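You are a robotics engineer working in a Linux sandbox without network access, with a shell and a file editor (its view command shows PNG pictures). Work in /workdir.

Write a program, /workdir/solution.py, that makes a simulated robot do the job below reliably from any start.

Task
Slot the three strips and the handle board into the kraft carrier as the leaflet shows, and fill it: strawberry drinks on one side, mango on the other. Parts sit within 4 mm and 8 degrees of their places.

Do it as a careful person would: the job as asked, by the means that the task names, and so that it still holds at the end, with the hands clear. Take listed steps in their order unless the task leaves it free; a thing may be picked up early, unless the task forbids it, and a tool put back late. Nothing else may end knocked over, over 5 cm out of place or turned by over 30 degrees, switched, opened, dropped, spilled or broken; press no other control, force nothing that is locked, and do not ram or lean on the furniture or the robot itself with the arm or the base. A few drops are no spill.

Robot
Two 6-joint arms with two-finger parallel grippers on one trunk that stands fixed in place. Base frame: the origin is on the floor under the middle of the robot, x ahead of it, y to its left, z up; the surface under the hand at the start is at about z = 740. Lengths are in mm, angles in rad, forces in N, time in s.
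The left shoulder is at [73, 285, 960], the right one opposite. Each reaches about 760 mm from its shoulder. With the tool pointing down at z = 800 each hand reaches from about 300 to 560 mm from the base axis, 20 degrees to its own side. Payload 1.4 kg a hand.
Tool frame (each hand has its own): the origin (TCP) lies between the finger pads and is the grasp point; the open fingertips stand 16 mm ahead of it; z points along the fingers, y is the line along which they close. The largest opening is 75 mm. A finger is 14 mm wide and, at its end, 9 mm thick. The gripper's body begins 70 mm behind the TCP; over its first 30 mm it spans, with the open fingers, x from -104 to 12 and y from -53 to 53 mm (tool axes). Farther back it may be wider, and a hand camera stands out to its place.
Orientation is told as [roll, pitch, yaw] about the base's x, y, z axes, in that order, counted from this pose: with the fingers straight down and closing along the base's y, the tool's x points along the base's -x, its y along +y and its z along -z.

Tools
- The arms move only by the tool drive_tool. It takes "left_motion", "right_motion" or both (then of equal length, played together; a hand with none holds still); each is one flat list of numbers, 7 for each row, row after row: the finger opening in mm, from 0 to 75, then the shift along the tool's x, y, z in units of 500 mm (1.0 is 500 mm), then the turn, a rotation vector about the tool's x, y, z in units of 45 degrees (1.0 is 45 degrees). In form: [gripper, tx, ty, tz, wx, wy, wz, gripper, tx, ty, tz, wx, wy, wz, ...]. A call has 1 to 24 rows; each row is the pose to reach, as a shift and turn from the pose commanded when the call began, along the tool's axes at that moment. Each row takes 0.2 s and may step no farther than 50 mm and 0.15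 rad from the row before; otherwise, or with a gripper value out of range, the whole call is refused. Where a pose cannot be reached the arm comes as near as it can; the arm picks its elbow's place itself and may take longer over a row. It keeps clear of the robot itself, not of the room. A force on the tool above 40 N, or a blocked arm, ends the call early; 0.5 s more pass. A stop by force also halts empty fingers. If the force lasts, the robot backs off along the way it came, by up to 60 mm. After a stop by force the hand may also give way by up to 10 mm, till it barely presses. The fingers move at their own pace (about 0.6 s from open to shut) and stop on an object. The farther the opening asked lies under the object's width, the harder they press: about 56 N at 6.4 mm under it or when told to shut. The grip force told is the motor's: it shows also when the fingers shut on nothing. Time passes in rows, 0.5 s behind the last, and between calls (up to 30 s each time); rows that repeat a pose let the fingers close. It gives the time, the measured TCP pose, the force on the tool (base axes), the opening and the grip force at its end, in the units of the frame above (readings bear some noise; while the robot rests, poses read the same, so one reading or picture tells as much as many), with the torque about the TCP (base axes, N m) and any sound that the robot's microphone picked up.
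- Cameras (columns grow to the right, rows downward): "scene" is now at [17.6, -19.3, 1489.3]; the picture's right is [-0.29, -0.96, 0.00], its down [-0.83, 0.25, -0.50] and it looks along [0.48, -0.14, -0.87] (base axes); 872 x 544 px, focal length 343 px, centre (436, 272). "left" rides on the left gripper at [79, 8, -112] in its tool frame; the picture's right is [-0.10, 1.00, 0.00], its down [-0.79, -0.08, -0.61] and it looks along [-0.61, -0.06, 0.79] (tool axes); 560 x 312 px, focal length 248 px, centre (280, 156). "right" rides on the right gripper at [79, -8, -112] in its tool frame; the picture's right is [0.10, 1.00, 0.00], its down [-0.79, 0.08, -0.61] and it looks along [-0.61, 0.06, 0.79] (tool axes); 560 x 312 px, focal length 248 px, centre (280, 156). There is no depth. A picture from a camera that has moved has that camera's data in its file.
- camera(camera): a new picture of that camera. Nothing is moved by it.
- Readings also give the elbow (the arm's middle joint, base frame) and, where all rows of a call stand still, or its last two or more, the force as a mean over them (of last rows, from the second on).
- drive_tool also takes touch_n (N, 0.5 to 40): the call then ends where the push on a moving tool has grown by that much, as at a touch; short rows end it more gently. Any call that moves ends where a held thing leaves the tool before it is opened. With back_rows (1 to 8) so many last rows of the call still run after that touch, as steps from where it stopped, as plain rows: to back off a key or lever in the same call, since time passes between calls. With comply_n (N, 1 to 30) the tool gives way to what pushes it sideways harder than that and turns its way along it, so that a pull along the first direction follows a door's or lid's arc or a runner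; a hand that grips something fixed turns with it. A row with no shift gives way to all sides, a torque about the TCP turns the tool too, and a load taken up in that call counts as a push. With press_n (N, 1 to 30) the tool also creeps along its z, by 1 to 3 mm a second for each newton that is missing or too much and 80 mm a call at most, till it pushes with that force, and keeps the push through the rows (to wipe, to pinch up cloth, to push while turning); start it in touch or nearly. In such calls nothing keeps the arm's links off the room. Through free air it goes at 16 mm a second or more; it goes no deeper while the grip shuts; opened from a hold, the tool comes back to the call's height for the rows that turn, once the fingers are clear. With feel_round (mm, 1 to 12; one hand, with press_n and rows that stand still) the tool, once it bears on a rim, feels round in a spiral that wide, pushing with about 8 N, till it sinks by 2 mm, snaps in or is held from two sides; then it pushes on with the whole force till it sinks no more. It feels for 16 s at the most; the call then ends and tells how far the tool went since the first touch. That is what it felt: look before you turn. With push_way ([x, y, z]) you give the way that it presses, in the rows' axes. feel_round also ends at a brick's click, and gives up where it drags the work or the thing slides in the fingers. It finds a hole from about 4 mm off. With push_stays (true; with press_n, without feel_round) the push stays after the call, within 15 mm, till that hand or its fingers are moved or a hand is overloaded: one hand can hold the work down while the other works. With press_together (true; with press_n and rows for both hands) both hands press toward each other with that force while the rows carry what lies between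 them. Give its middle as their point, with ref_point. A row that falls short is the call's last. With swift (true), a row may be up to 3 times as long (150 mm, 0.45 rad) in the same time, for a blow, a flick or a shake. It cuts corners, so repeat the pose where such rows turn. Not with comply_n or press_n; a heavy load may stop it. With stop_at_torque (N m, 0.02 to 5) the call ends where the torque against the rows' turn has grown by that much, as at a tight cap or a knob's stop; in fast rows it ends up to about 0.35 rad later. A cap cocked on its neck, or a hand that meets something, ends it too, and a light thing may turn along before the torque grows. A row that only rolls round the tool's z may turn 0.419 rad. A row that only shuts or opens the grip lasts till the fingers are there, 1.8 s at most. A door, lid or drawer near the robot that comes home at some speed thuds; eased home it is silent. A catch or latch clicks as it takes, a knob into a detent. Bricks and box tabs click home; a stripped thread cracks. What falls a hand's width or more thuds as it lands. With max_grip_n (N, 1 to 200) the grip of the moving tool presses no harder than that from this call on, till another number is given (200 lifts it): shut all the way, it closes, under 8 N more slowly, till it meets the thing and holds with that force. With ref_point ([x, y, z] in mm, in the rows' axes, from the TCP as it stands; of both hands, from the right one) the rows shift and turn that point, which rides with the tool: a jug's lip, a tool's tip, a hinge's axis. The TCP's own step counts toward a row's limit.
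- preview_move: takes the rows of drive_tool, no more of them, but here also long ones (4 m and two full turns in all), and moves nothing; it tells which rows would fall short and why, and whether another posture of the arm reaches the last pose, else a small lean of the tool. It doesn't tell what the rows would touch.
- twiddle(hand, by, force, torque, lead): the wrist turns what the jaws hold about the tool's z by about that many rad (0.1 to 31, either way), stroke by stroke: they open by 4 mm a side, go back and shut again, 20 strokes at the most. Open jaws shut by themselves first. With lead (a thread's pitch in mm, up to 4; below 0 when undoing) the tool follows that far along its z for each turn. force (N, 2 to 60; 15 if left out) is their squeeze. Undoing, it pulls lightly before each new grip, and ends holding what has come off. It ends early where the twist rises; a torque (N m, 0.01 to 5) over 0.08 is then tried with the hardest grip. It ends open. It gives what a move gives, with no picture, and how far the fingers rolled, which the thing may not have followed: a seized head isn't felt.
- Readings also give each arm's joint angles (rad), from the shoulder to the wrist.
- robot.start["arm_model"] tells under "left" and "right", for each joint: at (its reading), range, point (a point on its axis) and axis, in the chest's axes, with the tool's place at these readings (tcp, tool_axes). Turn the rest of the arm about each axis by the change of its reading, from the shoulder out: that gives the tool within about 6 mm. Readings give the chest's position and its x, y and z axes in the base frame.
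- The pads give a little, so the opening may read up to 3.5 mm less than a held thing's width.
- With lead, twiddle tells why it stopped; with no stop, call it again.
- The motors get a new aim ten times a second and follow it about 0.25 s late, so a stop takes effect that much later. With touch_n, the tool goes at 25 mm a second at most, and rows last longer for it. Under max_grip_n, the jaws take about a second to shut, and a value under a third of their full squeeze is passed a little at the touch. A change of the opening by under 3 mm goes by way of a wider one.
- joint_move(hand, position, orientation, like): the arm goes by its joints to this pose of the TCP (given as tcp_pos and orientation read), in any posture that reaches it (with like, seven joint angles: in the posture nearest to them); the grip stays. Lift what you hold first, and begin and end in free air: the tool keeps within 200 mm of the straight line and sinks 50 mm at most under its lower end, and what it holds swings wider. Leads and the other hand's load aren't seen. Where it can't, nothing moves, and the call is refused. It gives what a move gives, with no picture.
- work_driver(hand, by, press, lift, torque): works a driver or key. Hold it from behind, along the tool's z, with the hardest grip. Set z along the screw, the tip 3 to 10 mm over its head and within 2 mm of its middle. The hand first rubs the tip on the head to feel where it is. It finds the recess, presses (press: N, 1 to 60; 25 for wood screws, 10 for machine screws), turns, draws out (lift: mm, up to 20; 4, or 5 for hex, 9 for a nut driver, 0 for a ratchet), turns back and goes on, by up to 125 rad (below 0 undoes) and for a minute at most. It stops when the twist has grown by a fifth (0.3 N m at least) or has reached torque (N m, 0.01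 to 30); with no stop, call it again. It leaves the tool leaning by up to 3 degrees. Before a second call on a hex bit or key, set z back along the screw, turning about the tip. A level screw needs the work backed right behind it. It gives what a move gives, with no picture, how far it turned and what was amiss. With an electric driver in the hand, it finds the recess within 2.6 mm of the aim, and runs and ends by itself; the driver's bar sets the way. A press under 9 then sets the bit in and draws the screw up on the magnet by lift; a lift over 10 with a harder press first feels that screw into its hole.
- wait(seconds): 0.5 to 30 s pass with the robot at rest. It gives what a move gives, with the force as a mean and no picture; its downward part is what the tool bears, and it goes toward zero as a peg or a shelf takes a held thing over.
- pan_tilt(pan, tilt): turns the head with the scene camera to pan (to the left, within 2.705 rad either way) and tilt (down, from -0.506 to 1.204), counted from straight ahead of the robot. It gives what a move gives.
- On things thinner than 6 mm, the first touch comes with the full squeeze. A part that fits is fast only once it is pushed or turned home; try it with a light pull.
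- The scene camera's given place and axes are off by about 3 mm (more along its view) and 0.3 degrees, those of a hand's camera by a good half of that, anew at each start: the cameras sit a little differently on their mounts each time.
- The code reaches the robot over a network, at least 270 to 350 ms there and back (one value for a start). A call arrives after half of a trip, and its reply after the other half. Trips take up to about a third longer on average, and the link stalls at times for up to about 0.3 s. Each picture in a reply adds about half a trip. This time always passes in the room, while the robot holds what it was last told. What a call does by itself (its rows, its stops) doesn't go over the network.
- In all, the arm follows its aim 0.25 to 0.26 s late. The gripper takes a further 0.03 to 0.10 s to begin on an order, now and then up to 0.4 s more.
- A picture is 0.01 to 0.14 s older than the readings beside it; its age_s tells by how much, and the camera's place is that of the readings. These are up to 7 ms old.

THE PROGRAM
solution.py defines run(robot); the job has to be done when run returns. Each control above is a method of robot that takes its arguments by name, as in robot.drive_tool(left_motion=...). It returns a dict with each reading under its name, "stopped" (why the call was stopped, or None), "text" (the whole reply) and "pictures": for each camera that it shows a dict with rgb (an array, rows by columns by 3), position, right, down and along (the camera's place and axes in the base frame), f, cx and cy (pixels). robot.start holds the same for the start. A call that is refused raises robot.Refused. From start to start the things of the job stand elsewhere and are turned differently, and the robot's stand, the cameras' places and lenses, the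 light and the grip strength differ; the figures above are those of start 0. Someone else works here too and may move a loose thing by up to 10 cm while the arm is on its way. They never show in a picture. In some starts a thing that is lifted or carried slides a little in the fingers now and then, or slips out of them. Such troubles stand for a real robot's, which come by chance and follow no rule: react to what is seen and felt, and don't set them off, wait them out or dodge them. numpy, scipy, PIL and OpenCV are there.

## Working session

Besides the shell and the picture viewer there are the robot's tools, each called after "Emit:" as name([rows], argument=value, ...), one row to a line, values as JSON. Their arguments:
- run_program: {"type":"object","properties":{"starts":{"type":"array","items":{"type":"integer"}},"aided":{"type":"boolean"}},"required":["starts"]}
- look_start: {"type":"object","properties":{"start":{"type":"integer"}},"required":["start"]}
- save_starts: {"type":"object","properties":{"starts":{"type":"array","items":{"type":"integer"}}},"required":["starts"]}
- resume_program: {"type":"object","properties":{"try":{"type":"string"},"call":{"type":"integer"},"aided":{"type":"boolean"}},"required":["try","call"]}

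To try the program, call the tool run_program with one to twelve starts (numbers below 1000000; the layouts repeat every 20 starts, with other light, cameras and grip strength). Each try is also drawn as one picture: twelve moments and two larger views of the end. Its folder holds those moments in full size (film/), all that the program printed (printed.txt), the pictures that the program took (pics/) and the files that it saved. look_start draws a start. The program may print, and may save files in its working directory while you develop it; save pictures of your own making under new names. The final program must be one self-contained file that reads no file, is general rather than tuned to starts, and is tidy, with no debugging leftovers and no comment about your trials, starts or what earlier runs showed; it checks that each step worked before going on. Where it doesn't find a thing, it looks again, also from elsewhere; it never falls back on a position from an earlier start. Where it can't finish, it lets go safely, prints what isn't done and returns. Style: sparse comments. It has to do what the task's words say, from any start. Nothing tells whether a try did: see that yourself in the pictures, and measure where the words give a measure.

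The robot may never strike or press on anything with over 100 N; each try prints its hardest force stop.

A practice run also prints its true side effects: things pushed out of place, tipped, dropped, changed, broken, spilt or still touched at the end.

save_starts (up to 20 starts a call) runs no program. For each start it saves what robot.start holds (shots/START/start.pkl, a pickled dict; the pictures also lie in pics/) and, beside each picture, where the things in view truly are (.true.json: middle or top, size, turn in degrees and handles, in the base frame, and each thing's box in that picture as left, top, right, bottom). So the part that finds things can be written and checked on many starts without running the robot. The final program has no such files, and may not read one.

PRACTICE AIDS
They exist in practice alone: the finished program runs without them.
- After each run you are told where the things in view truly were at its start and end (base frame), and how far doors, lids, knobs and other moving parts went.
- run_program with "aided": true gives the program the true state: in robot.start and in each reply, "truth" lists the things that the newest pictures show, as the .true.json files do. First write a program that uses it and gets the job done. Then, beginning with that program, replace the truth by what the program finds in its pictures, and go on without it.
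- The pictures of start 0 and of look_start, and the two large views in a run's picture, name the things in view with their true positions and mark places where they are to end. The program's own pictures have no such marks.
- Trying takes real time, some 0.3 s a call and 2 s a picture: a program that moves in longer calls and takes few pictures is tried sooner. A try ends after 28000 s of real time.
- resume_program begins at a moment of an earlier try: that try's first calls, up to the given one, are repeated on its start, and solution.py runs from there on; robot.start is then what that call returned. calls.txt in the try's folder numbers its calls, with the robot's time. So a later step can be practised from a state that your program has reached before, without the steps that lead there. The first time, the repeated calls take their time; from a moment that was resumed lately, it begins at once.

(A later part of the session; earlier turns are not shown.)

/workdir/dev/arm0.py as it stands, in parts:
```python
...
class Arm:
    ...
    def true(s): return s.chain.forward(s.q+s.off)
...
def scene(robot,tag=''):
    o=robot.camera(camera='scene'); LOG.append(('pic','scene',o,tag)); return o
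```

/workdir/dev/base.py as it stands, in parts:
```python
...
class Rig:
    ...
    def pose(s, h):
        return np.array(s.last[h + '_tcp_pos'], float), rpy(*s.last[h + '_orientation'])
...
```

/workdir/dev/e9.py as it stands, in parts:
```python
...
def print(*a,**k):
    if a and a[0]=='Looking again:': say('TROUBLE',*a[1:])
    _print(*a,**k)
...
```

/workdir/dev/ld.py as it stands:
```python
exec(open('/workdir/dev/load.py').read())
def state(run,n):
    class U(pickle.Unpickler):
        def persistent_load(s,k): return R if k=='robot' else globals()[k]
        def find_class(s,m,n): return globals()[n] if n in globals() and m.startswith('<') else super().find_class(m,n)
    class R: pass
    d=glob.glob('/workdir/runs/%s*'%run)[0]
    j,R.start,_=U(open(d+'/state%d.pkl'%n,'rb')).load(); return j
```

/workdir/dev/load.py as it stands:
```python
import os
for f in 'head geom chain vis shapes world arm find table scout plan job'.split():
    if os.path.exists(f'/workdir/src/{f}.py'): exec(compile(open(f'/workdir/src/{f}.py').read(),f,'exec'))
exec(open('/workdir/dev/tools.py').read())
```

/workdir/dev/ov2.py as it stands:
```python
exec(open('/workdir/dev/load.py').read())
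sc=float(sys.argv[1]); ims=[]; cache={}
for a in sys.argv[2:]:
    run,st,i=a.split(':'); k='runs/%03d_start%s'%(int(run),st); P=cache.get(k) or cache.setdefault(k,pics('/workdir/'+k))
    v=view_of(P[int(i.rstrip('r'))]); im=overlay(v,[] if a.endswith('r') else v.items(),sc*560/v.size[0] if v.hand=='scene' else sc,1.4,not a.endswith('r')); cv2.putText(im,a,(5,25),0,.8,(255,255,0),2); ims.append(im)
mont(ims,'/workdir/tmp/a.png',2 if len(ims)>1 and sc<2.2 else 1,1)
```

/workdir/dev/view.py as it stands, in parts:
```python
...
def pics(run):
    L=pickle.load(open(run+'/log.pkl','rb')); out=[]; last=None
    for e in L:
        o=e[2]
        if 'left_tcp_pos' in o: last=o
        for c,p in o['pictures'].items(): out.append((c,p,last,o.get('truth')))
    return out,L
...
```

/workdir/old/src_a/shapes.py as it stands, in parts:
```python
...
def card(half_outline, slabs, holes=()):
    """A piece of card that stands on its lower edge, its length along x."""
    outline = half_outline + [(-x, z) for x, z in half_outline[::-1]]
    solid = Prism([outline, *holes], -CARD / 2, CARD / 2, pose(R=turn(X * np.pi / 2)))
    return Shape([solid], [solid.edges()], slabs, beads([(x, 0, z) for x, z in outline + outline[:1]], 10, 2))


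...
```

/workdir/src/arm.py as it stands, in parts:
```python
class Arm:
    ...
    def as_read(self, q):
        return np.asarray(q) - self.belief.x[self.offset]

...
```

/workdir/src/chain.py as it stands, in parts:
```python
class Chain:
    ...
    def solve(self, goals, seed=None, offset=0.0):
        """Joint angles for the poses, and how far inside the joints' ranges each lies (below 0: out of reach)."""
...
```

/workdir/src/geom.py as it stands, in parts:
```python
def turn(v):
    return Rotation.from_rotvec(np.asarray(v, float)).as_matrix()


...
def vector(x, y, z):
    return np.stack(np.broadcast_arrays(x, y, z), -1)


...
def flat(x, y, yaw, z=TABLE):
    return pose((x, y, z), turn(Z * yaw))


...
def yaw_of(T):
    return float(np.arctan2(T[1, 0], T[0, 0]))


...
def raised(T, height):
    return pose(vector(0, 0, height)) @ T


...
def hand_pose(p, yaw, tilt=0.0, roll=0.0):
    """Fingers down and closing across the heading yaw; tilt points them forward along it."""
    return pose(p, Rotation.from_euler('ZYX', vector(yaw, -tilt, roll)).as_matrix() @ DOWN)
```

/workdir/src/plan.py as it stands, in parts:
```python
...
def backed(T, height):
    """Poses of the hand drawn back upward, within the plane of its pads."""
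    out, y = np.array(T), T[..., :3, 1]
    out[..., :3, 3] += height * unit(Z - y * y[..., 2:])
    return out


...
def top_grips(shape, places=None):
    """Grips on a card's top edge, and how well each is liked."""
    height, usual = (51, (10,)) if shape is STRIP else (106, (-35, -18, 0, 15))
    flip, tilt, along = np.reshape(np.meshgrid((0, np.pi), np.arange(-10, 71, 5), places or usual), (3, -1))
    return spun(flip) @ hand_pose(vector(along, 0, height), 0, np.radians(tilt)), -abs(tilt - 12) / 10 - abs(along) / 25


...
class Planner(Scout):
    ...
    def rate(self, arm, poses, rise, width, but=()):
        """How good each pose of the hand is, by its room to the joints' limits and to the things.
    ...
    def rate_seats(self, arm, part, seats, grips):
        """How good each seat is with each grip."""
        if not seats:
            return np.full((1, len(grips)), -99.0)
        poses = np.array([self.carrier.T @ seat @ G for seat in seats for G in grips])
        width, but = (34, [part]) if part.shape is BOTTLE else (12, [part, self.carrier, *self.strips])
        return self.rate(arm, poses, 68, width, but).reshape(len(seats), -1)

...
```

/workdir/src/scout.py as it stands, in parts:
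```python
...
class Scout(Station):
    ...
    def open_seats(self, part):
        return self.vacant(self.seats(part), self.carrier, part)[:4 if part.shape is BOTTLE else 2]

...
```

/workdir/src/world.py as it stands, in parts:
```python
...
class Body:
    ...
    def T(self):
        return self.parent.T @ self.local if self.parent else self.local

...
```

Emit:
run_program(starts=[53,54,55,56,57,58,59,60], aided=true)

```text
start 53: the program ran to its end; ended at 901 s after 405 calls; force stops 0; side effects: none; picture: runs/041_start53/film.png
truly, at the start (base frame, mm): kraft drinks carrier middle [318.0, -33.0, 765.0], turned -89.0 degrees; cross strip middle [320.0, 135.0, 771.0], turned -90.0 degrees; cross strip middle [365.0, 135.0, 771.0], turned -90.0 degrees; cross strip middle [410.0, 135.0, 771.0], turned -90.0 degrees; handle board middle [487.0, 80.0, 798.0], turned -90.0 degrees; strawberry drink middle [321.0, -183.0, 782.0], turned -81.0 degrees; strawberry drink middle [391.0, -335.0, 782.0], turned -86.0 degrees; strawberry drink middle [267.0, -319.0, 782.0], turned -96.0 degrees; strawberry drink middle [465.0, -273.0, 782.0], turned 105.0 degrees; mango drink middle [316.0, -263.0, 782.0], turned -89.0 degrees; mango drink middle [391.0, -258.0, 782.0], turned 32.0 degrees; mango drink middle [478.0, -55.0, 782.0], turned -18.0 degrees; mango drink middle [441.0, -142.0, 782.0], turned 110.0 degrees; double-sided tape roll middle [345.0, -425.0, 752.0], turned -90.0 degrees; narrow hub middle [465.0, -450.0, 793.0], turned -90.0 degrees; leaflet middle [621.0, -91.0, 873.0], turned -91.0 degrees
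truly, at the end (base frame, mm): kraft drinks carrier middle [326.0, -54.0, 765.0], turned -90.0 degrees; cross strip middle [326.0, -11.0, 771.0], turned 0.0 degrees; cross strip middle [326.0, -54.0, 771.0], turned 0.0 degrees; cross strip middle [326.0, -97.0, 771.0], turned 0.0 degrees; handle board middle [326.0, -54.0, 798.0], turned -90.0 degrees; strawberry drink middle [303.0, -33.0, 786.0], turned 48.0 degrees; strawberry drink middle [304.0, 9.0, 786.0], turned 51.0 degrees; strawberry drink middle [304.0, -75.0, 786.0], turned -29.0 degrees; strawberry drink middle [305.0, -120.0, 786.0], turned 144.0 degrees; mango drink middle [349.0, -34.0, 786.0], turned -95.0 degrees; mango drink middle [349.0, -74.0, 786.0], turned 22.0 degrees; mango drink middle [349.0, 10.0, 786.0], turned -5.0 degrees; mango drink middle [349.0, -120.0, 786.0], turned 66.0 degrees; double-sided tape roll middle [345.0, -425.0, 752.0], turned -90.0 degrees; narrow hub middle [465.0, -450.0, 793.0], turned -90.0 degrees; tape dispenser middle [374.0, -590.0, 785.0], turned -90.0 degrees
truly, parts that move: light switch rocker turns from -7 (shut) to 7 (open) degrees: 7 at the start, 7 to 7 on the way, 7 at the end
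Looking again: a thing is not where it was
The carrier is built and filled.
seated 12 cpu 251

start 54: the program ran to its end; ended at 1018 s after 499 calls; force stops 0; side effects: none; picture: runs/041_start54/film.png
truly, at the start (base frame, mm): kraft drinks carrier middle [309.0, -100.0, 765.0], turned -90.0 degrees; cross strip middle [270.0, 85.0, 771.0], turned -90.0 degrees; cross strip middle [315.0, 85.0, 771.0], turned -90.0 degrees; cross strip middle [360.0, 85.0, 771.0], turned -90.0 degrees; handle board middle [437.0, 30.0, 798.0], turned -90.0 degrees; strawberry drink middle [266.0, -263.0, 782.0], turned -106.0 degrees; strawberry drink middle [419.0, -103.0, 782.0], turned 84.0 degrees; strawberry drink middle [254.0, -382.0, 782.0], turned 43.0 degrees; strawberry drink middle [394.0, -10.0, 782.0], turned 89.0 degrees; mango drink middle [403.0, -205.0, 782.0], turned 37.0 degrees; mango drink middle [333.0, -320.0, 782.0], turned -17.0 degrees; mango drink middle [408.0, -356.0, 782.0], turned 122.0 degrees; mango drink middle [418.0, -280.0, 782.0], turned 11.0 degrees; leaflet middle [576.0, -131.0, 873.0], turned -91.0 degrees; double-sided tape roll middle [295.0, -475.0, 752.0], turned -90.0 degrees; narrow hub middle [415.0, -500.0, 793.0], turned -90.0 degrees
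truly, at the end (base frame, mm): kraft drinks carrier middle [310.0, -97.0, 765.0], turned -90.0 degrees; cross strip middle [310.0, -54.0, 771.0], turned 0.0 degrees; cross strip middle [309.0, -97.0, 771.0], turned 0.0 degrees; cross strip middle [309.0, -141.0, 771.0], turned 180.0 degrees; handle board middle [309.0, -97.0, 798.0], turned -90.0 degrees; strawberry drink middle [288.0, -77.0, 786.0], turned 96.0 degrees; strawberry drink middle [287.0, -162.0, 786.0], turned 95.0 degrees; strawberry drink middle [288.0, -33.0, 786.0], turned -152.0 degrees; strawberry drink middle [287.0, -118.0, 786.0], turned -112.0 degrees; mango drink middle [333.0, -119.0, 786.0], turned 22.0 degrees; mango drink middle [332.0, -31.0, 786.0], turned 27.0 degrees; mango drink middle [331.0, -76.0, 786.0], turned 132.0 degrees; mango drink middle [331.0, -162.0, 786.0], turned -21.0 degrees; double-sided tape roll middle [295.0, -475.0, 752.0], turned -90.0 degrees; narrow hub middle [415.0, -500.0, 793.0], turned -90.0 degrees; tape dispenser middle [324.0, -640.0, 785.0], turned -90.0 degrees
Looking again: a part would not go in
The carrier is built and filled.
seated 12 cpu 285

start 55: the program ran to its end; ended at 716 s after 339 calls; force stops 0; side effects: none; picture: runs/041_start55/film.png
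truly, at the start (base frame, mm): kraft drinks carrier middle [291.0, -92.0, 765.0], turned 126.0 degrees; cross strip middle [270.0, 85.0, 771.0], turned -90.0 degrees; cross strip middle [315.0, 85.0, 771.0], turned -90.0 degrees; cross strip middle [360.0, 85.0, 771.0], turned -90.0 degrees; handle board middle [437.0, 30.0, 798.0], turned -90.0 degrees; strawberry drink middle [401.0, -271.0, 782.0], turned 16.0 degrees; strawberry drink middle [427.0, -400.0, 782.0], turned 50.0 degrees; strawberry drink middle [264.0, -365.0, 782.0], turned 179.0 degrees; strawberry drink middle [330.0, -257.0, 782.0], turned -127.0 degrees; mango drink middle [255.0, -258.0, 782.0], turned -88.0 degrees; mango drink middle [429.0, -120.0, 782.0], turned -16.0 degrees; mango drink middle [330.0, -348.0, 782.0], turned 73.0 degrees; mango drink middle [419.0, -211.0, 782.0], turned -172.0 degrees; double-sided tape roll middle [295.0, -475.0, 752.0], turned -90.0 degrees; narrow hub middle [415.0, -500.0, 793.0], turned -90.0 degrees; leaflet middle [567.0, -88.0, 873.0], turned -90.0 degrees
truly, at the end (base frame, mm): kraft drinks carrier middle [291.0, -89.0, 765.0], turned 127.0 degrees; cross strip middle [265.0, -55.0, 771.0], turned 37.0 degrees; cross strip middle [291.0, -90.0, 771.0], turned 37.0 degrees; cross strip middle [317.0, -124.0, 771.0], turned -143.0 degrees; handle board middle [291.0, -89.0, 798.0], turned -53.0 degrees; strawberry drink middle [261.0, -85.0, 786.0], turned 50.0 degrees; strawberry drink middle [287.0, -120.0, 786.0], turned 130.0 degrees; strawberry drink middle [235.0, -52.0, 786.0], turned -154.0 degrees; strawberry drink middle [314.0, -155.0, 786.0], turned -62.0 degrees; mango drink middle [298.0, -59.0, 786.0], turned -43.0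 degrees; mango drink middle [270.0, -24.0, 786.0], turned 19.0 degrees; mango drink middle [321.0, -96.0, 786.0], turned 122.0 degrees; mango drink middle [346.0, -130.0, 786.0], turned -177.0 degrees; double-sided tape roll middle [295.0, -475.0, 752.0], turned -90.0 degrees; narrow hub middle [415.0, -500.0, 793.0], turned -90.0 degrees; tape dispenser middle [324.0, -640.0, 785.0], turned -90.0 degrees
The carrier is built and filled.
seated 12 cpu 183

start 56: the program ran to its end; ended at 889 s after 397 calls; force stops 0; side effects: none; picture: runs/041_start56/film.png
truly, at the start (base frame, mm): kraft drinks carrier middle [385.0, 74.0, 765.0], turned -89.0 degrees; cross strip middle [370.0, 235.0, 771.0], turned -90.0 degrees; cross strip middle [415.0, 235.0, 771.0], turned -90.0 degrees; cross strip middle [460.0, 235.0, 771.0], turned -90.0 degrees; handle board middle [537.0, 180.0, 798.0], turned -90.0 degrees; strawberry drink middle [536.0, -233.0, 782.0], turned -66.0 degrees; strawberry drink middle [383.0, -131.0, 782.0], turned -59.0 degrees; strawberry drink middle [517.0, -139.0, 782.0], turned -173.0 degrees; strawberry drink middle [332.0, -214.0, 782.0], turned 110.0 degrees; mango drink middle [418.0, -216.0, 782.0], turned -90.0 degrees; mango drink middle [449.0, -147.0, 782.0], turned 85.0 degrees; mango drink middle [503.0, -54.0, 782.0], turned -157.0 degrees; mango drink middle [524.0, 38.0, 782.0], turned 103.0 degrees; double-sided tape roll middle [395.0, -325.0, 752.0], turned -90.0 degrees; narrow hub middle [515.0, -350.0, 793.0], turned -90.0 degrees; leaflet middle [671.0, 50.0, 873.0], turned -90.0 degrees
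truly, at the end (base frame, mm): kraft drinks carrier middle [382.0, 76.0, 765.0], turned -89.0 degrees; cross strip middle [381.0, 119.0, 771.0], turned 1.0 degrees; cross strip middle [382.0, 75.0, 771.0], turned 1.0 degrees; cross strip middle [383.0, 32.0, 771.0], turned -179.0 degrees; handle board middle [383.0, 75.0, 798.0], turned -89.0 degrees; strawberry drink middle [361.0, 9.0, 786.0], turned -30.0 degrees; strawberry drink middle [357.0, 141.0, 786.0], turned -40.0 degrees; strawberry drink middle [360.0, 97.0, 786.0], turned -131.0 degrees; strawberry drink middle [362.0, 52.0, 786.0], turned 167.0 degrees; mango drink middle [404.0, 98.0, 786.0], turned 79.0 degrees; mango drink middle [405.0, 54.0, 786.0], turned 63.0 degrees; mango drink middle [403.0, 140.0, 786.0], turned -141.0 degrees; mango drink middle [405.0, 10.0, 786.0], turned 99.0 degrees; double-sided tape roll middle [395.0, -325.0, 752.0], turned -90.0 degrees; tape dispenser middle [424.0, -490.0, 785.0], turned -90.0 degrees; narrow hub middle [515.0, -350.0, 793.0], turned -90.0 degrees
call 73 stopped: stopped in row 8 (left hand): the held thing left the tool; the commanded pose is now the measured one
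Looking again: a part slipped out of the fingers
The carrier is built and filled.
seated 12 cpu 242

start 57: the program ran to its end; ended at 798 s after 378 calls; force stops 0; side effects: none; picture: runs/041_start57/film.png
truly, at the start (base frame, mm): kraft drinks carrier middle [414.0, 14.0, 765.0], turned 174.0 degrees; cross strip middle [320.0, 235.0, 771.0], turned -90.0 degrees; cross strip middle [365.0, 235.0, 771.0], turned -90.0 degrees; cross strip middle [410.0, 235.0, 771.0], turned -90.0 degrees; handle board middle [487.0, 180.0, 798.0], turned -90.0 degrees; strawberry drink middle [371.0, -85.0, 782.0], turned 117.0 degrees; strawberry drink middle [351.0, -160.0, 782.0], turned 167.0 degrees; strawberry drink middle [296.0, -82.0, 782.0], turned -75.0 degrees; strawberry drink middle [485.0, -142.0, 782.0], turned -168.0 degrees; mango drink middle [449.0, -259.0, 782.0], turned -166.0 degrees; mango drink middle [280.0, 7.0, 782.0], turned -8.0 degrees; mango drink middle [331.0, -226.0, 782.0], turned -54.0 degrees; mango drink middle [423.0, -186.0, 782.0], turned 97.0 degrees; double-sided tape roll middle [345.0, -325.0, 752.0], turned -90.0 degrees; narrow hub middle [465.0, -350.0, 793.0], turned -90.0 degrees; tape dispenser middle [374.0, -490.0, 785.0], turned -90.0 degrees
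truly, at the end (base frame, mm): kraft drinks carrier middle [414.0, 18.0, 765.0], turned 175.0 degrees; cross strip middle [370.0, 21.0, 771.0], turned -95.0 degrees; cross strip middle [414.0, 17.0, 771.0], turned -94.0 degrees; handle board middle [414.0, 17.0, 798.0], turned -5.0 degrees; strawberry drink middle [479.0, -10.0, 786.0], turned 125.0 degrees; strawberry drink middle [434.0, -7.0, 786.0], turned -127.0 degrees; strawberry drink middle [391.0, -2.0, 786.0], turned -111.0 degrees; strawberry drink middle [347.0, 1.0, 786.0], turned -146.0 degrees; mango drink middle [392.0, 39.0, 786.0], turned -85.0 degrees; mango drink middle [480.0, 34.0, 786.0], turned -19.0 degrees; mango drink middle [437.0, 38.0, 786.0], turned -70.0 degrees; mango drink middle [352.0, 46.0, 786.0], turned -175.0 degrees; tape dispenser middle [374.0, -490.0, 785.0], turned -90.0 degrees; double-sided tape roll middle [345.0, -325.0, 752.0], turned -90.0 degrees; narrow hub middle [465.0, -350.0, 793.0], turned -90.0 degrees; kraft tape roll middle [345.0, -655.0, 758.0], turned -90.0 degrees
The carrier is built and filled.
seated 12 cpu 233

start 58: the program ran to its end; ended at 747 s after 353 calls; force stops 0; side effects: none; picture: runs/041_start58/film.png
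truly, at the start (base frame, mm): kraft drinks carrier middle [300.0, -39.0, 765.0], turned -103.0 degrees; cross strip middle [270.0, 135.0, 771.0], turned -90.0 degrees; cross strip middle [315.0, 135.0, 771.0], turned -90.0 degrees; cross strip middle [360.0, 135.0, 771.0], turned -90.0 degrees; handle board middle [437.0, 80.0, 798.0], turned -90.0 degrees; strawberry drink middle [272.0, -176.0, 782.0], turned -86.0 degrees; strawberry drink middle [323.0, -258.0, 782.0], turned -56.0 degrees; strawberry drink middle [416.0, -176.0, 782.0], turned 146.0 degrees; strawberry drink middle [418.0, -105.0, 782.0], turned 157.0 degrees; mango drink middle [332.0, -188.0, 782.0], turned -106.0 degrees; mango drink middle [406.0, -250.0, 782.0], turned 18.0 degrees; mango drink middle [513.0, -299.0, 782.0], turned -127.0 degrees; mango drink middle [396.0, -314.0, 782.0], turned -174.0 degrees; double-sided tape roll middle [295.0, -425.0, 752.0], turned -90.0 degrees; narrow hub middle [415.0, -450.0, 793.0], turned -90.0 degrees; leaflet middle [564.0, -20.0, 873.0], turned -92.0 degrees
truly, at the end (base frame, mm): kraft drinks carrier middle [297.0, -40.0, 765.0], turned -103.0 degrees; cross strip middle [307.0, 2.0, 771.0], turned -13.0 degrees; cross strip middle [297.0, -39.0, 771.0], turned -13.0 degrees; cross strip middle [288.0, -82.0, 771.0], turned -13.0 degrees; handle board middle [297.0, -40.0, 798.0], turned -103.0 degrees; strawberry drink middle [282.0, -13.0, 786.0], turned 42.0 degrees; strawberry drink middle [273.0, -55.0, 786.0], turned 92.0 degrees; strawberry drink middle [263.0, -99.0, 786.0], turned 159.0 degrees; strawberry drink middle [290.0, 29.0, 786.0], turned 149.0 degrees; mango drink middle [314.0, -64.0, 786.0], turned -145.0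 degrees; mango drink middle [323.0, -23.0, 786.0], turned -4.0 degrees; mango drink middle [303.0, -107.0, 786.0], turned -85.0 degrees; mango drink middle [332.0, 18.0, 786.0], turned -134.0 degrees; double-sided tape roll middle [295.0, -425.0, 752.0], turned -90.0 degrees; narrow hub middle [415.0, -450.0, 793.0], turned -90.0 degrees; tape dispenser middle [324.0, -590.0, 785.0], turned -90.0 degrees
The carrier is built and filled.
seated 12 cpu 191

start 59: the program ran to its end; ended at 486 s after 212 calls; force stops 0; side effects: none; picture: runs/041_start59/film.png
truly, at the start (base frame, mm): kraft drinks carrier middle [430.0, -55.0, 765.0], turned -92.0 degrees; cross strip middle [420.0, 135.0, 771.0], turned -90.0 degrees; cross strip middle [465.0, 135.0, 771.0], turned -90.0 degrees; cross strip middle [510.0, 135.0, 771.0], turned -90.0 degrees; handle board middle [587.0, 80.0, 798.0], turned -90.0 degrees; strawberry drink middle [459.0, -197.0, 782.0], turned -168.0 degrees; strawberry drink middle [466.0, -267.0, 782.0], turned -100.0 degrees; strawberry drink middle [405.0, -311.0, 782.0], turned 107.0 degrees; strawberry drink middle [567.0, -299.0, 782.0], turned -126.0 degrees; mango drink middle [549.0, -224.0, 782.0], turned -118.0 degrees; mango drink middle [569.0, -121.0, 782.0], turned 133.0 degrees; mango drink middle [589.0, -40.0, 782.0], turned -87.0 degrees; mango drink middle [534.0, -50.0, 782.0], turned 179.0 degrees; double-sided tape roll middle [445.0, -425.0, 752.0], turned -90.0 degrees; narrow hub middle [565.0, -450.0, 793.0], turned -90.0 degrees; leaflet middle [721.0, -50.0, 873.0], turned -90.0 degrees
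truly, at the end (base frame, mm): kraft drinks carrier middle [428.0, -54.0, 765.0], turned -91.0 degrees; cross strip middle [429.0, -11.0, 771.0], turned -1.0 degrees; cross strip middle [428.0, -55.0, 771.0], turned -1.0 degrees; cross strip middle [427.0, -98.0, 771.0], turned -2.0 degrees; handle board middle [582.0, 80.0, 798.0], turned -90.0 degrees; strawberry drink middle [459.0, -197.0, 782.0], turned -168.0 degrees; strawberry drink middle [466.0, -267.0, 782.0], turned -100.0 degrees; strawberry drink middle [405.0, -311.0, 782.0], turned 107.0 degrees; strawberry drink middle [567.0, -299.0, 782.0], turned -126.0 degrees; mango drink middle [549.0, -224.0, 782.0], turned -118.0 degrees; mango drink middle [569.0, -121.0, 782.0], turned 133.0 degrees; mango drink middle [589.0, -40.0, 782.0], turned -87.0 degrees; mango drink middle [534.0, -50.0, 782.0], turned 179.0 degrees; leaflet middle [721.0, -50.0, 873.0], turned -90.0 degrees; double-sided tape roll middle [445.0, -425.0, 752.0], turned -90.0 degrees; tape dispenser middle [474.0, -590.0, 785.0], turned -90.0 degrees
truly, parts that move: light switch rocker turns from -7 (shut) to 7 (open) degrees: 7 at the start, 7 to 7 on the way, 7 at the end
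Looking again: the hand does not get to a part
Looking again: a thing is not where it was
Looking again: a thing is not where it was
Looking again: a thing is not where it was
Looking again: a thing is not where it was
Looking again: a thing is not where it was
Looking again: a thing is not where it was
seated 3 cpu 134

start 60: the program ran to its end; ended at 767 s after 360 calls; force stops 0; side effects: none; picture: runs/041_start60/film.png
truly, at the start (base frame, mm): kraft drinks carrier middle [392.0, -45.0, 765.0], turned -90.0 degrees; cross strip middle [370.0, 135.0, 771.0], turned -90.0 degrees; cross strip middle [415.0, 135.0, 771.0], turned -90.0 degrees; cross strip middle [460.0, 135.0, 771.0], turned -90.0 degrees; handle board middle [537.0, 80.0, 798.0], turned -90.0 degrees; strawberry drink middle [362.0, -185.0, 782.0], turned -90.0 degrees; strawberry drink middle [416.0, -306.0, 782.0], turned -98.0 degrees; strawberry drink middle [498.0, -318.0, 782.0], turned -32.0 degrees; strawberry drink middle [524.0, -184.0, 782.0], turned 15.0 degrees; mango drink middle [380.0, -246.0, 782.0], turned 85.0 degrees; mango drink middle [511.0, -61.0, 782.0], turned -149.0 degrees; mango drink middle [483.0, -249.0, 782.0], turned -146.0 degrees; mango drink middle [433.0, -183.0, 782.0], turned -93.0 degrees; double-sided tape roll middle [395.0, -425.0, 752.0], turned -90.0 degrees; narrow hub middle [515.0, -450.0, 793.0], turned -90.0 degrees; leaflet middle [665.0, -59.0, 873.0], turned -90.0 degrees
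truly, at the end (base frame, mm): kraft drinks carrier middle [394.0, -49.0, 765.0], turned -89.0 degrees; cross strip middle [394.0, -6.0, 771.0], turned 1.0 degrees; cross strip middle [394.0, -48.0, 771.0], turned 1.0 degrees; cross strip middle [394.0, -92.0, 771.0], turned 1.0 degrees; handle board middle [394.0, -49.0, 798.0], turned -90.0 degrees; strawberry drink middle [374.0, -71.0, 786.0], turned -39.0 degrees; strawberry drink middle [373.0, 15.0, 786.0], turned 30.0 degrees; strawberry drink middle [372.0, -27.0, 786.0], turned -28.0 degrees; strawberry drink middle [374.0, -115.0, 786.0], turned 43.0 degrees; mango drink middle [416.0, -27.0, 786.0], turned 77.0 degrees; mango drink middle [416.0, 17.0, 786.0], turned -141.0 degrees; mango drink middle [416.0, -70.0, 786.0], turned -151.0 degrees; mango drink middle [416.0, -113.0, 786.0], turned -127.0 degrees; double-sided tape roll middle [395.0, -425.0, 752.0], turned -90.0 degrees; tape dispenser middle [424.0, -590.0, 785.0], turned -90.0 degrees; narrow hub middle [515.0, -450.0, 793.0], turned -90.0 degrees
truly, parts that move: light switch rocker turns from -7 (shut) to 7 (open) degrees: 7 at the start, 7 to 7 on the way, 7 at the end
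The carrier is built and filled.
seated 12 cpu 211
```

```bash
cd /workdir; awk '/PICK board/{f=1} f' runs/041_start59/trace.txt | cut -c1-135 | head -75
```

```text
==== PICK board left span 2.5 at [ 15.   0. 106.] z [-0.  -0.9 -0.3] y [ 1.   0.  -0.1]
 travel left [597.6  73.1 905. ] yaw -89 tilt 70 miss 2.1
 look 42 left call 138
     locate ok 0.64/310 [0.89 0.45 -0.62 | 0.1 -0.0 0.3]
  slide left [595.6  73.2 866. ] err [ 1.1 -0.1  4.9] 0.4° F [-4.2, 0.1, 0.2] w 22.4
  slide left [595.6  73.2 866. ] err [-1.3 -0.9 -0.6] 0.3° F [2.1, 0.2, -0.1] w 22.4
 look 43 left call 141
     board ok 0.68/101 0.69/101 [1.98 -0.30 -0.22 | 0.1 0.0 -0.2]
     stand ok 0.70/102 0.89/89 0.89/89 [3.85 -3.92 0.03 | -0.2 0.0 -3.3]
     strip0 none 0.58/48 
     strip1 none 0.51/30 
     strip2 ok 0.62/26 [-0.57 -0.66 1.40 | 0.3 0.1 0.0]
     carrier none 0.59/174 
     m0 none 0.61/46 
     m2 none 0.60/28 
     m3 none 0.55/20 
  slide left [591.3  68.4 850. ] err [-0.2 -1.4 -3.4] 0.4° F [2.0, 0.5, -0.3] w 22.4
  slide left [591.3  68.4 850. ] err [-0.6 -1.2 -1.5] 0.5° F [-2.8, 0.1, 1.2] w 22.4
  slide left [591.3  68.4 850. ] err [ 1.  -1.   5.7] 0.8° F [2.7, -0.7, -0.7] w 22.4
  slide left [591.3  68.4 850. ] err [-0.1 -1.1  9.5] 0.5° F [-1.0, -0.6, 0.8] w 22.4
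TROUBLE the hand does not get to a part
CHECKPOINT 145 cpu 75
  jaws left 22.0 -> 22.4
  slide left [592.5  67.1 871.9] err [-10.4   1.8 -32.8] 4.8° F [-2.8, -0.2, 0.8] w 22.4
  slide left [592.5  67.1 871.9] err [-3.9  0.8 -5.6] 1.1° F [-2.0, 0.2, -0.4] w 22.4
  jaws right 75.0 -> 75.2
  slide right [ 413.5 -285.2  965.3] err [ 0.4  0.7 -0.7] 0.2° F [-0.9, 0.9, -0.9] w 75.2
 travel left [235. 410. 985.] yaw 23 tilt 6 miss 1.8
 travel right [ 235. -410.  985.] yaw -23 tilt 6 miss 1.6
 look 44 scene call 154
     carrier ok 0.69/128 [0.35 -1.21 -0.16 | 0.0 0.0 0.1]
     rack ok 0.82/39 [0.22 0.23 -0.21 | -0.0 -0.0 -0.0]
     stand ok 0.52/69 [-2.53 -1.82 0.08 | 0.0 0.0 -0.7]
     s0 ok 0.87/46 [0.02 0.03 0.00 | -0.0 -0.0 0.0]
     s1 ok 0.86/44 [-0.09 -0.00 0.05 | -0.0 -0.0 -0.0]
     s2 ok 0.84/46 [0.04 0.04 -0.07 | -0.0 -0.0 0.0]
     s3 ok 0.82/36 [0.01 0.04 0.01 | -0.0 -0.0 -0.0]
     m0 ok 0.74/46 [-0.16 0.13 0.04 | 0.0 0.0 0.0]
     m1 ok 0.75/38 [0.14 -0.03 0.00 | -0.0 -0.0 -0.0]
     m2 ok 0.85/33 [-0.00 -0.09 -0.04 | -0.0 -0.0 -0.0]
     m3 ok 0.76/37 [-0.07 -0.03 -0.06 | 0.0 -0.0 0.0]
CHECKPOINT 154 cpu 80
  rescue 10.4 left [-10.9  -2.1 105.1]
==== PICK board left span 2.5 at [-10.9  -2.1 105.1] z [ 0.3  0.1 -1. ] y [-1.   0.1 -0.3]
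 travel left [573.   98.4 901.8] yaw 85 tilt 5 miss 5.0
 look 45 left call 156
     locate ok 0.49/249 [0.27 -0.53 -0.36 | 0.1 0.0 0.1]
     board FAIL 0.35/91 
     stand FAIL 0.31/135 0.39/137 
TROUBLE a thing is not where it was
CHECKPOINT 156 cpu 83
  jaws left 22.0 -> 22.4
  slide left [570.5  96.8 958.4] err [ 1.6 -0.1 -0.8] 0.2° F [-0.6, 1.0, -0.9] w 22.4
  jaws right 75.0 -> 75.2
 travel left [235. 410. 985.] yaw 23 tilt 6 miss 1.3
 look 46 scene call 162
     carrier ok 0.68/128 [-1.67 -0.26 -0.07 | -0.0 0.1 0.1]
     rack ok 0.82/38 [-1.09 0.61 -0.13 | -0.0 0.0 0.0]
     stand ok 0.55/68 [0.05 -0.75 0.03 | 0.0 0.0 -0.1]
     s0 ok 0.88/46 [0.43 0.69 -0.10 | 0.0 -0.0 0.0]
     s1 ok 0.83/44 [-0.04 0.17 -0.03 | -0.0 -0.0 0.0]
     s2 ok 0.88/46 [0.09 0.17 -0.08 | 0.0 -0.0 0.0]
     s3 ok 0.83/39 [0.11 0.18 0.02 | -0.0 -0.0 0.0]
     m0 ok 0.79/46 [-0.12 0.11 0.03 | 0.0 0.0 0.0]
     m1 ok 0.75/40 [0.07 -0.07 -0.03 | -0.0 -0.0 -0.0]
     m2 ok 0.78/33 [0.02 -0.17 -0.08 | -0.0 -0.0 -0.0]
     m3 ok 0.81/43 [0.01 0.04 -0.03 | 0.0 -0.0 0.0]
 travel right [385.6 -24.7 897.3] yaw -4 tilt 18 miss 1.7
 look 47 right call 164
     fingers ok 0.94/66 [0.05 0.08 -0.13 | -0.0 -0.0 0.0]
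     locate ok 0.70/932 [-0.10 -0.92 0.59 | 0.1 -0.0 -0.1]
     strip0 FAIL 0.48/46 
     strip1 ok 0.63/41 0.64/44 [0.17 -0.84 0.71 | 0.4 -0.1 0.1]
     strip2 ok 0.65/35 [0.19 0.25 -0.45 | -0.6 -0.0 -0.1]
     carrier ok 0.71/334 [-0.41 -0.59 0.81 | -0.1 0.2 0.0]
```

```bash
cd /workdir; python dev/ov2.py 1.5 041:59:42 041:59:43 041:59:45 041:59:49; grep -h "PICK board" runs/*start19/trace.txt runs/*start39/trace.txt runs/*start59/trace.txt; python - <<'E'
exec(open('/workdir/dev/load.py').read())
P=pics('/workdir/runs/041_start59')
for i in (41,42,43,44,45,46): print(i,[(t['name'],np.round(t['centre'],1),t['yaw'],t['tilt']) for t in P[i]['truth'] if 'board' in t['name'] or 'stand' in t['name']], [(n,T[:3,3],round(np.degrees(yaw_of(T)),1)) for n,T in P[i]['things'] if n in('stand','board')])
E
```

```text
==== PICK board left [587.3  87.2 744.2]
==== PICK board left span 2.5 at [-17.9  -1.9 105.2] z [ 0.3  0.1 -1. ] y [-1.   0.  -0.3]
==== PICK board left span 2.5 at [ 15.   0. 106.] z [-0.  -0.9 -0.3] y [ 1.   0.  -0.1]
==== PICK board left span 2.5 at [-10.9  -2.1 105.1] z [ 0.3  0.1 -1. ] y [-1.   0.1 -0.3]
==== PICK board left span 2.5 at [-11.2  -1.9 105.2] z [ 0.3 -0.2 -0.9] y [1.  0.  0.3]
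==== PICK board left span 2.5 at [ 13.6  -2.5 105. ] z [ 0.4  0.2 -0.9] y [-0.9  0.2 -0.4]
==== PICK board left span 2.5 at [-18.   0. 106.] z [ 0.  -0.9 -0.4] y [ 1.  0. -0.]
==== PICK board left span 2.5 at [-35.   0. 106.] z [ 0.  -0.9 -0.4] y [ 1.  0. -0.]
==== PICK board left span 2.5 at [-18.   0. 106.] z [ 0.  -0.9 -0.3] y [ 1.  0. -0.]
41 [('handle board', array([587.,  80., 798.]), -90.0, 2)] [('stand', array([589.68,  86.24, 740.14]), np.float64(-89.3)), ('board', array([589.06,  87.73, 744.13]), np.float64(-89.3))]
42 [('handle board', array([587.,  80., 798.]), -90.0, 2)] [('stand', array([589.7 ,  86.33, 740.14]), np.float64(-89.3)), ('board', array([589.08,  87.83, 744.13]), np.float64(-89.3))]
43 [('handle board', array([587.,  80., 798.]), -90.0, 2)] [('stand', array([587.11,  81.87, 740.14]), np.float64(-92.7)), ('board', array([586.7 ,  83.37, 744.11]), np.float64(-92.7))]
44 [('handle board', array([582.,  80., 798.]), -90.0, 4)] [('stand', array([585.6 ,  84.39, 740.13]), np.float64(-93.4)), ('board', array([585.2 ,  85.91, 744.11]), np.float64(-93.4))]
45 [('handle board', array([582.,  80., 798.]), -90.0, 4)] [('stand', array([585.7 ,  84.7 , 740.13]), np.float64(-93.5)), ('board', array([585.33,  86.65, 744.12]), np.float64(-93.6))]
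46 [('handle board', array([582.,  80., 798.]), -90.0, 4)] [('stand', array([584.95,  83.65, 740.14]), np.float64(-93.6)), ('board', array([584.58,  85.62, 744.13]), np.float64(-93.7))]
```

View /workdir/tmp/a.png

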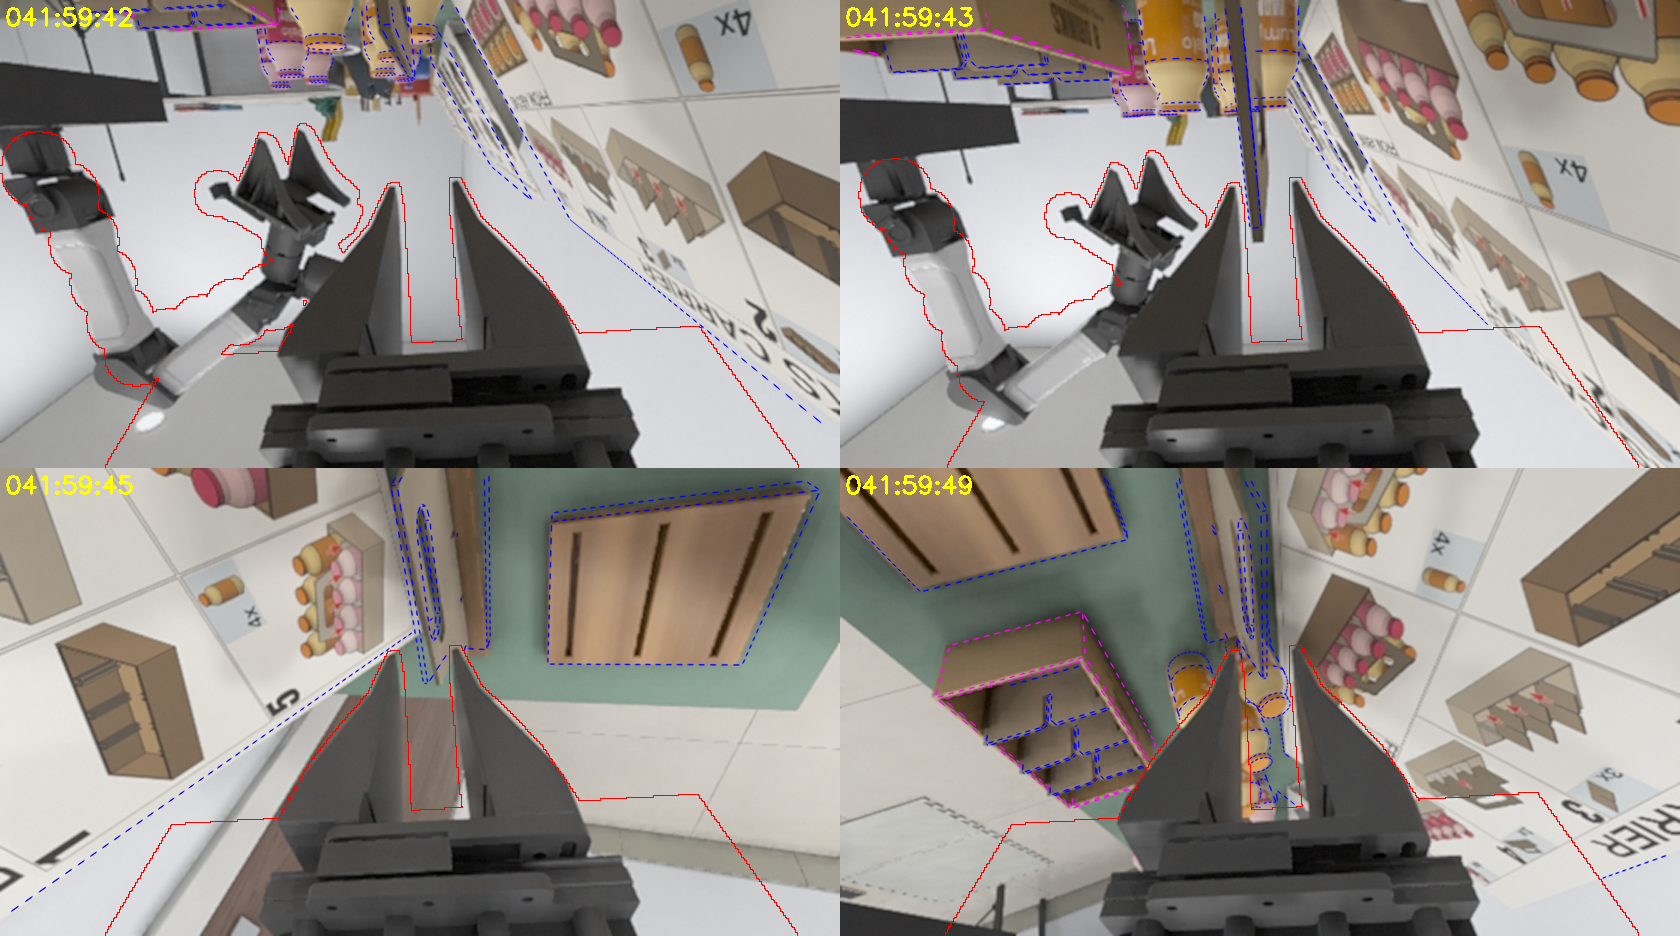

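```bash
cd /workdir; ls runs/041_start59/ | grep state | tr '\n' ' '; cat > tmp/d5.py <<'E'
exec(open('/workdir/dev/ld.py').read())
j=state('041_start59',136); a=j.arms[0]; card=j.board
grips,liking=top_grips(card.shape); print(j.belief.x[a.offset]*1e3, a.chain.low, a.chain.high)
q,room=a.solve(card.T@grips); q2,room2=a.solve(backed(card.T@grips,30))
f=lambda v:print(np.reshape(v,(17,2,4)).transpose(1,2,0)[0].round(2)[:,::2],'\n',np.reshape(v,(17,2,4)).transpose(1,2,0)[1].round(2)[:,::2])
print('room'); f(np.minimum(room,room2)); print('elbow'); f(a.as_read(q)[:,2]); print('rate'); f(j.rate(a,card.T@grips,30,22,[card]).round()); print('seat'); f(j.rate_seats(a,card,j.open_seats(card),grips).max(0).round())
E
python tmp/d5.py
```

```text
state0.pkl state104.pkl state11.pkl state136.pkl state145.pkl state154.pkl state156.pkl state168.pkl state170.pkl state176.pkl state178.pkl state184.pkl state186.pkl state197.pkl state200.pkl state206.pkl state212.pkl state22.pkl state62.pkl state71.pkl state92.pkl [-1.46  1.32 -6.24 -0.18 35.01 -4.45] [-2.58 -1.54  0.03 -1.54  0.03 -2.06] [3.02 2.06 3.05 1.54 3.11 2.06]
room
[[-1.   -1.   -1.   -1.   -1.   -1.   -1.   -1.   -1.  ]
 [-1.   -1.   -1.   -1.   -1.   -1.   -1.   -1.    0.05]
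 [-1.   -1.   -1.   -1.   -1.   -1.   -1.   -1.    0.1 ]
 [-1.   -1.   -1.   -1.   -1.   -1.   -1.   -1.    0.13]] 
 [[-1. -1. -1. -1. -1. -1. -1. -1. -1.]
 [-1. -1. -1. -1. -1. -1. -1. -1. -1.]
 [-1. -1. -1. -1. -1. -1. -1. -1. -1.]
 [-1. -1. -1. -1. -1. -1. -1. -1. -1.]]
elbow
[[0.33 0.33 0.33 0.33 0.33 0.33 0.33 0.33 0.54]
 [0.33 0.33 0.33 0.33 0.33 0.33 0.33 0.33 0.65]
 [0.33 0.33 0.33 0.33 0.33 0.33 0.33 0.37 0.72]
 [0.33 0.33 0.33 0.33 0.33 0.33 0.33 0.39 0.75]] 
 [[0.33 0.33 0.33 0.33 0.33 0.33 0.33 0.33 0.33]
 [0.33 0.33 0.33 0.33 0.33 0.33 0.33 0.33 0.33]
 [0.33 0.33 0.33 0.33 0.33 0.33 0.33 0.33 0.33]
 [0.33 0.33 0.33 0.33 0.33 0.33 0.33 0.33 0.33]]
rate
[[-99. -99. -99. -99. -99. -99. -99. -99. -99.]
 [-99. -99. -99. -99. -99. -99. -99. -99.   5.]
 [-99. -99. -99. -99. -99. -99. -99. -99.   7.]
 [-99. -99. -99. -99. -99. -99. -99. -99.   7.]] 
 [[-99. -99. -99. -99. -99. -99. -99. -99. -99.]
 [-99. -99. -99. -99. -99. -99. -99. -99. -99.]
 [-99. -99. -99. -99. -99. -99. -99. -99. -99.]
 [-99. -99. -99. -99. -99. -99. -99. -99. -99.]]
seat
[[-99. -99. -99.   9.   9.   9.   9.   9.   9.]
 [-99. -99. -99.   9.   9.   9.   9.   9.   9.]
 [-99. -99. -99.   7.   9.   9.   9.   9.   9.]
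 [-99. -99. -99. -99.   9.   9.   9.   9.   9.]] 
 [[-99. -99. -99.   9.   9.   9.   9.   9.   9.]
 [-99. -99. -99.   9.   9.   9.   9.   9.   9.]
 [-99. -99. -99.   7.   9.   9.   9.   9.   9.]
 [-99. -99. -99. -99.   9.   9.   9.   9.   9.]]
```

```bash
cd /workdir; cat > tmp/d6.py <<'E'
exec(open('/workdir/dev/ld.py').read())
j=state('041_start59',136); card=j.board
tilts=np.arange(0,81,10)
for y in (80,30):
  T=flat(587,y,-np.pi/2,744)
  for a in j.arms[:1]:
    j.belief.x[a.offset]=0
    for x,z in ((-75,52),(-40,106),(0,106),(35,106)):
      out=[]
      for sk in (0,5,10):
        best=None
        for s in (1,-1):
          G=hand_pose(vector(x,0,z),0,np.radians(tilts)); G=pose(vector(x,0,z),turn(X*np.radians(sk*s)))@pose(-vector(x,0,z))@G
          r=np.minimum(a.solve(T@G)[1],a.solve(raised(T@G,25))[1]); best=r if best is None else np.maximum(best,r)
        out.append(' '.join('%2.0f'%(100*v) if v>0 else ' .' for v in best))
      print(y,a.hand,'x=%3d'%x,' | '.join(out))
print(j.arms[0].chain.points.round(),j.arms[0].chain.axes.round(1))
E
python tmp/d6.py; grep -h "truly, at the start" -r runs/*/printed.txt | head -1; python - <<'E'
import json,glob
for s in range(20):
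    t=json.load(open(glob.glob('/workdir/shots/%d/pics/*scene.true.json'%s)[0])) if glob.glob('/workdir/shots/%d/pics/*scene.true.json'%s) else None
    if t is None: print(s,glob.glob('/workdir/shots/%d/*'%s)); continue
    t=t if isinstance(t,list) else t.get('things',t)
    print(s,[tuple(round(v) for v in x['centre'][:2]) for x in t if 'board' in x['name']],end='; ')
E
```

```text
80 left x=-75  .  .  .  .  6 11 13 11  . |  .  . 12 19 23 25 25 23 14 |  7 20 27 31 34 35 34 31 14
80 left x=-40  .  .  .  .  .  . 10 16 15 |  .  .  .  . 12 19 23 26 15 |  .  . 10 20 26 30 32 33 15
80 left x=  0  .  .  .  .  .  . 13 23 18 |  .  .  .  .  6 18 25 31 19 |  .  .  . 13 23 29 33 37 20
80 left x= 35  .  .  .  .  .  . 12 25 22 |  .  .  .  .  . 14 24 32 23 |  .  .  .  . 17 26 33 38 24
30 left x=-75  .  .  .  .  . 12 19 24 15 |  .  .  . 12 20 26 29 32 16 |  .  3 19 27 32 35 37 35 17
30 left x=-40  .  .  .  .  .  . 13 24 19 |  .  .  .  .  3 17 25 31 20 |  .  .  . 10 21 28 33 38 21
30 left x=  0  .  .  .  .  .  . 11 25 24 |  .  .  .  .  . 12 23 32 25 |  .  .  .  . 14 24 32 38 27
30 left x= 35  .  .  .  .  .  .  6 24 29 |  .  .  .  .  .  1 20 30 31 |  .  .  .  .  . 19 29 36 32
[[  60.  300.  919.]
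 [  77.  289.  960.]
 [ 147.  245. 1211.]
 [ 360.  109. 1206.]
 [ 393.   88. 1132.]
 [ 360.  109. 1097.]] [[ 0.   0.  -1. ]
 [ 0.5  0.8  0. ]
 [ 0.5  0.8  0. ]
 [ 0.5  0.8  0. ]
 [ 0.8 -0.5  0. ]
 [-0.  -0.   1. ]]
0 [(537, 80)]; 1 [(437, 130)]; 2 [(537, 180)]; 3 [(437, 180)]; 4 [(487, 30)]; 5 [(537, 30)]; 6 [(437, 180)]; 7 [(437, 80)]; 8 [(537, 130)]; 9 [(487, 130)]; 10 [(437, 30)]; 11 [(537, 130)]; 12 [(437, 30)]; 13 [(487, 80)]; 14 [(437, 30)]; 15 [(437, 30)]; 16 [(537, 180)]; 17 [(487, 180)]; 18 [(437, 80)]; 19 [(587, 80)]; 
```

```bash
cd /workdir; python - <<'E'
import pickle,numpy as np
np.set_printoptions(suppress=True,precision=1,linewidth=200)
J=pickle.load(open('runs/041_start59/joints.pkl','rb'))
for e in J:
    if 137<=e['call']<=148: print(e['call'],'q',np.round(e['read1'],2).tolist(),'want',(e['path'][-1]-e['q0'])*1e3,'got',(e['read1']-e['read0'])*1e3,'lead',(e['sent'][-1]-e['read1'])*1e3)
E
grep -E "^ *14[2-5]" runs/041_start59/calls.txt | cut -c1-150
```

```text
137 q [0.15, 1.21, 0.54, 1.0, 0.35, -1.08] want [ -697.5   209.9  -354.5   100.9 -1575.3 -1867.3] got [ -699.5   197.3  -321.8    76.1 -1570.1 -1856.5] lead [ -1.5  30.5 -27.8  28.9 -10.9 -16.1]
139 q [0.16, 1.21, 0.67, 0.88, 0.34, -1.1] want [   3.1   -8.2  170.3 -154.5   -9.   -10. ] got [   8.1   -1.8  136.1 -123.6   -7.   -20.8] lead [  3.2  11.9  39.5 -35.4  -8.1   5.2]
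140 q [0.16, 1.2, 0.72, 0.84, 0.34, -1.09] want [ -0.3  -6.2  33.6 -30.7  -1.9  10.5] got [  1.9 -11.5  45.5 -37.3  -0.1  15. ] lead [  1.3 -12.9  -6.2   1.7  -8.    0.7]
142 q [0.17, 1.33, 0.51, 1.02, 0.33, -1.21] want [   8.5  165.1 -279.5  233.2  -18.9 -132. ] got [  11.   132.8 -201.6  171.3  -14.1 -121.9] lead [  1.   50.3 -83.3  66.3 -11.1 -15.3]
143 q [0.17, 1.38, 0.41, 1.1, 0.32, -1.22] want [ -3.2  32.1 -78.3  61.9  -4.2 -10.8] got [ -5.9  45.8 -99.7  71.5  -5.3  -3.5] lead [ -5.8   4.7  15.6  -4.8  -5.4 -13. ]
144 q [0.17, 1.37, 0.4, 1.1, 0.32, -1.23] want [ -2.  -13.1  20.1  -8.8   1.3  -7.7] got [ -0.9 -12.8  -3.5   7.2   3.1 -14.4] lead [ -5.3 -18.4  29.  -20.5   4.7   0.6]
145 q [0.17, 1.4, 0.32, 1.16, 0.32, -1.23] want [ -1.8  -0.4  23.6 -16.   -1.7   6.6] got [ -0.4  34.5 -84.1  60.3  -4.3  -3.8] lead [ -4.9 -52.6 113.5 -81.2  -3.8  16.1]
147 q [0.17, 1.41, 0.37, 1.16, 0.32, -1.22] want [  0.1  14.8 -27.5  51.8   0.2   3.1] got [-0.1 33.8 13.8 25.2  1.1 11.3] lead [ -3.3  -1.  -47.5  31.7  -6.3  -2. ]
148 q [0.17, 1.39, 0.32, 1.19, 0.32, -1.23] want [  0.1 -19.  -41.3  26.5  -0.9  -8.2] got [  0.5 -25.5 -52.3  27.9   1.  -15.1] lead [ -3.9 -11.2   4.4   4.   -7.2   1.1]
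142 278.3 s drive_tool
143 279.4 s drive_tool
144 280.5 s drive_tool
145 281.6 s drive_tool
```

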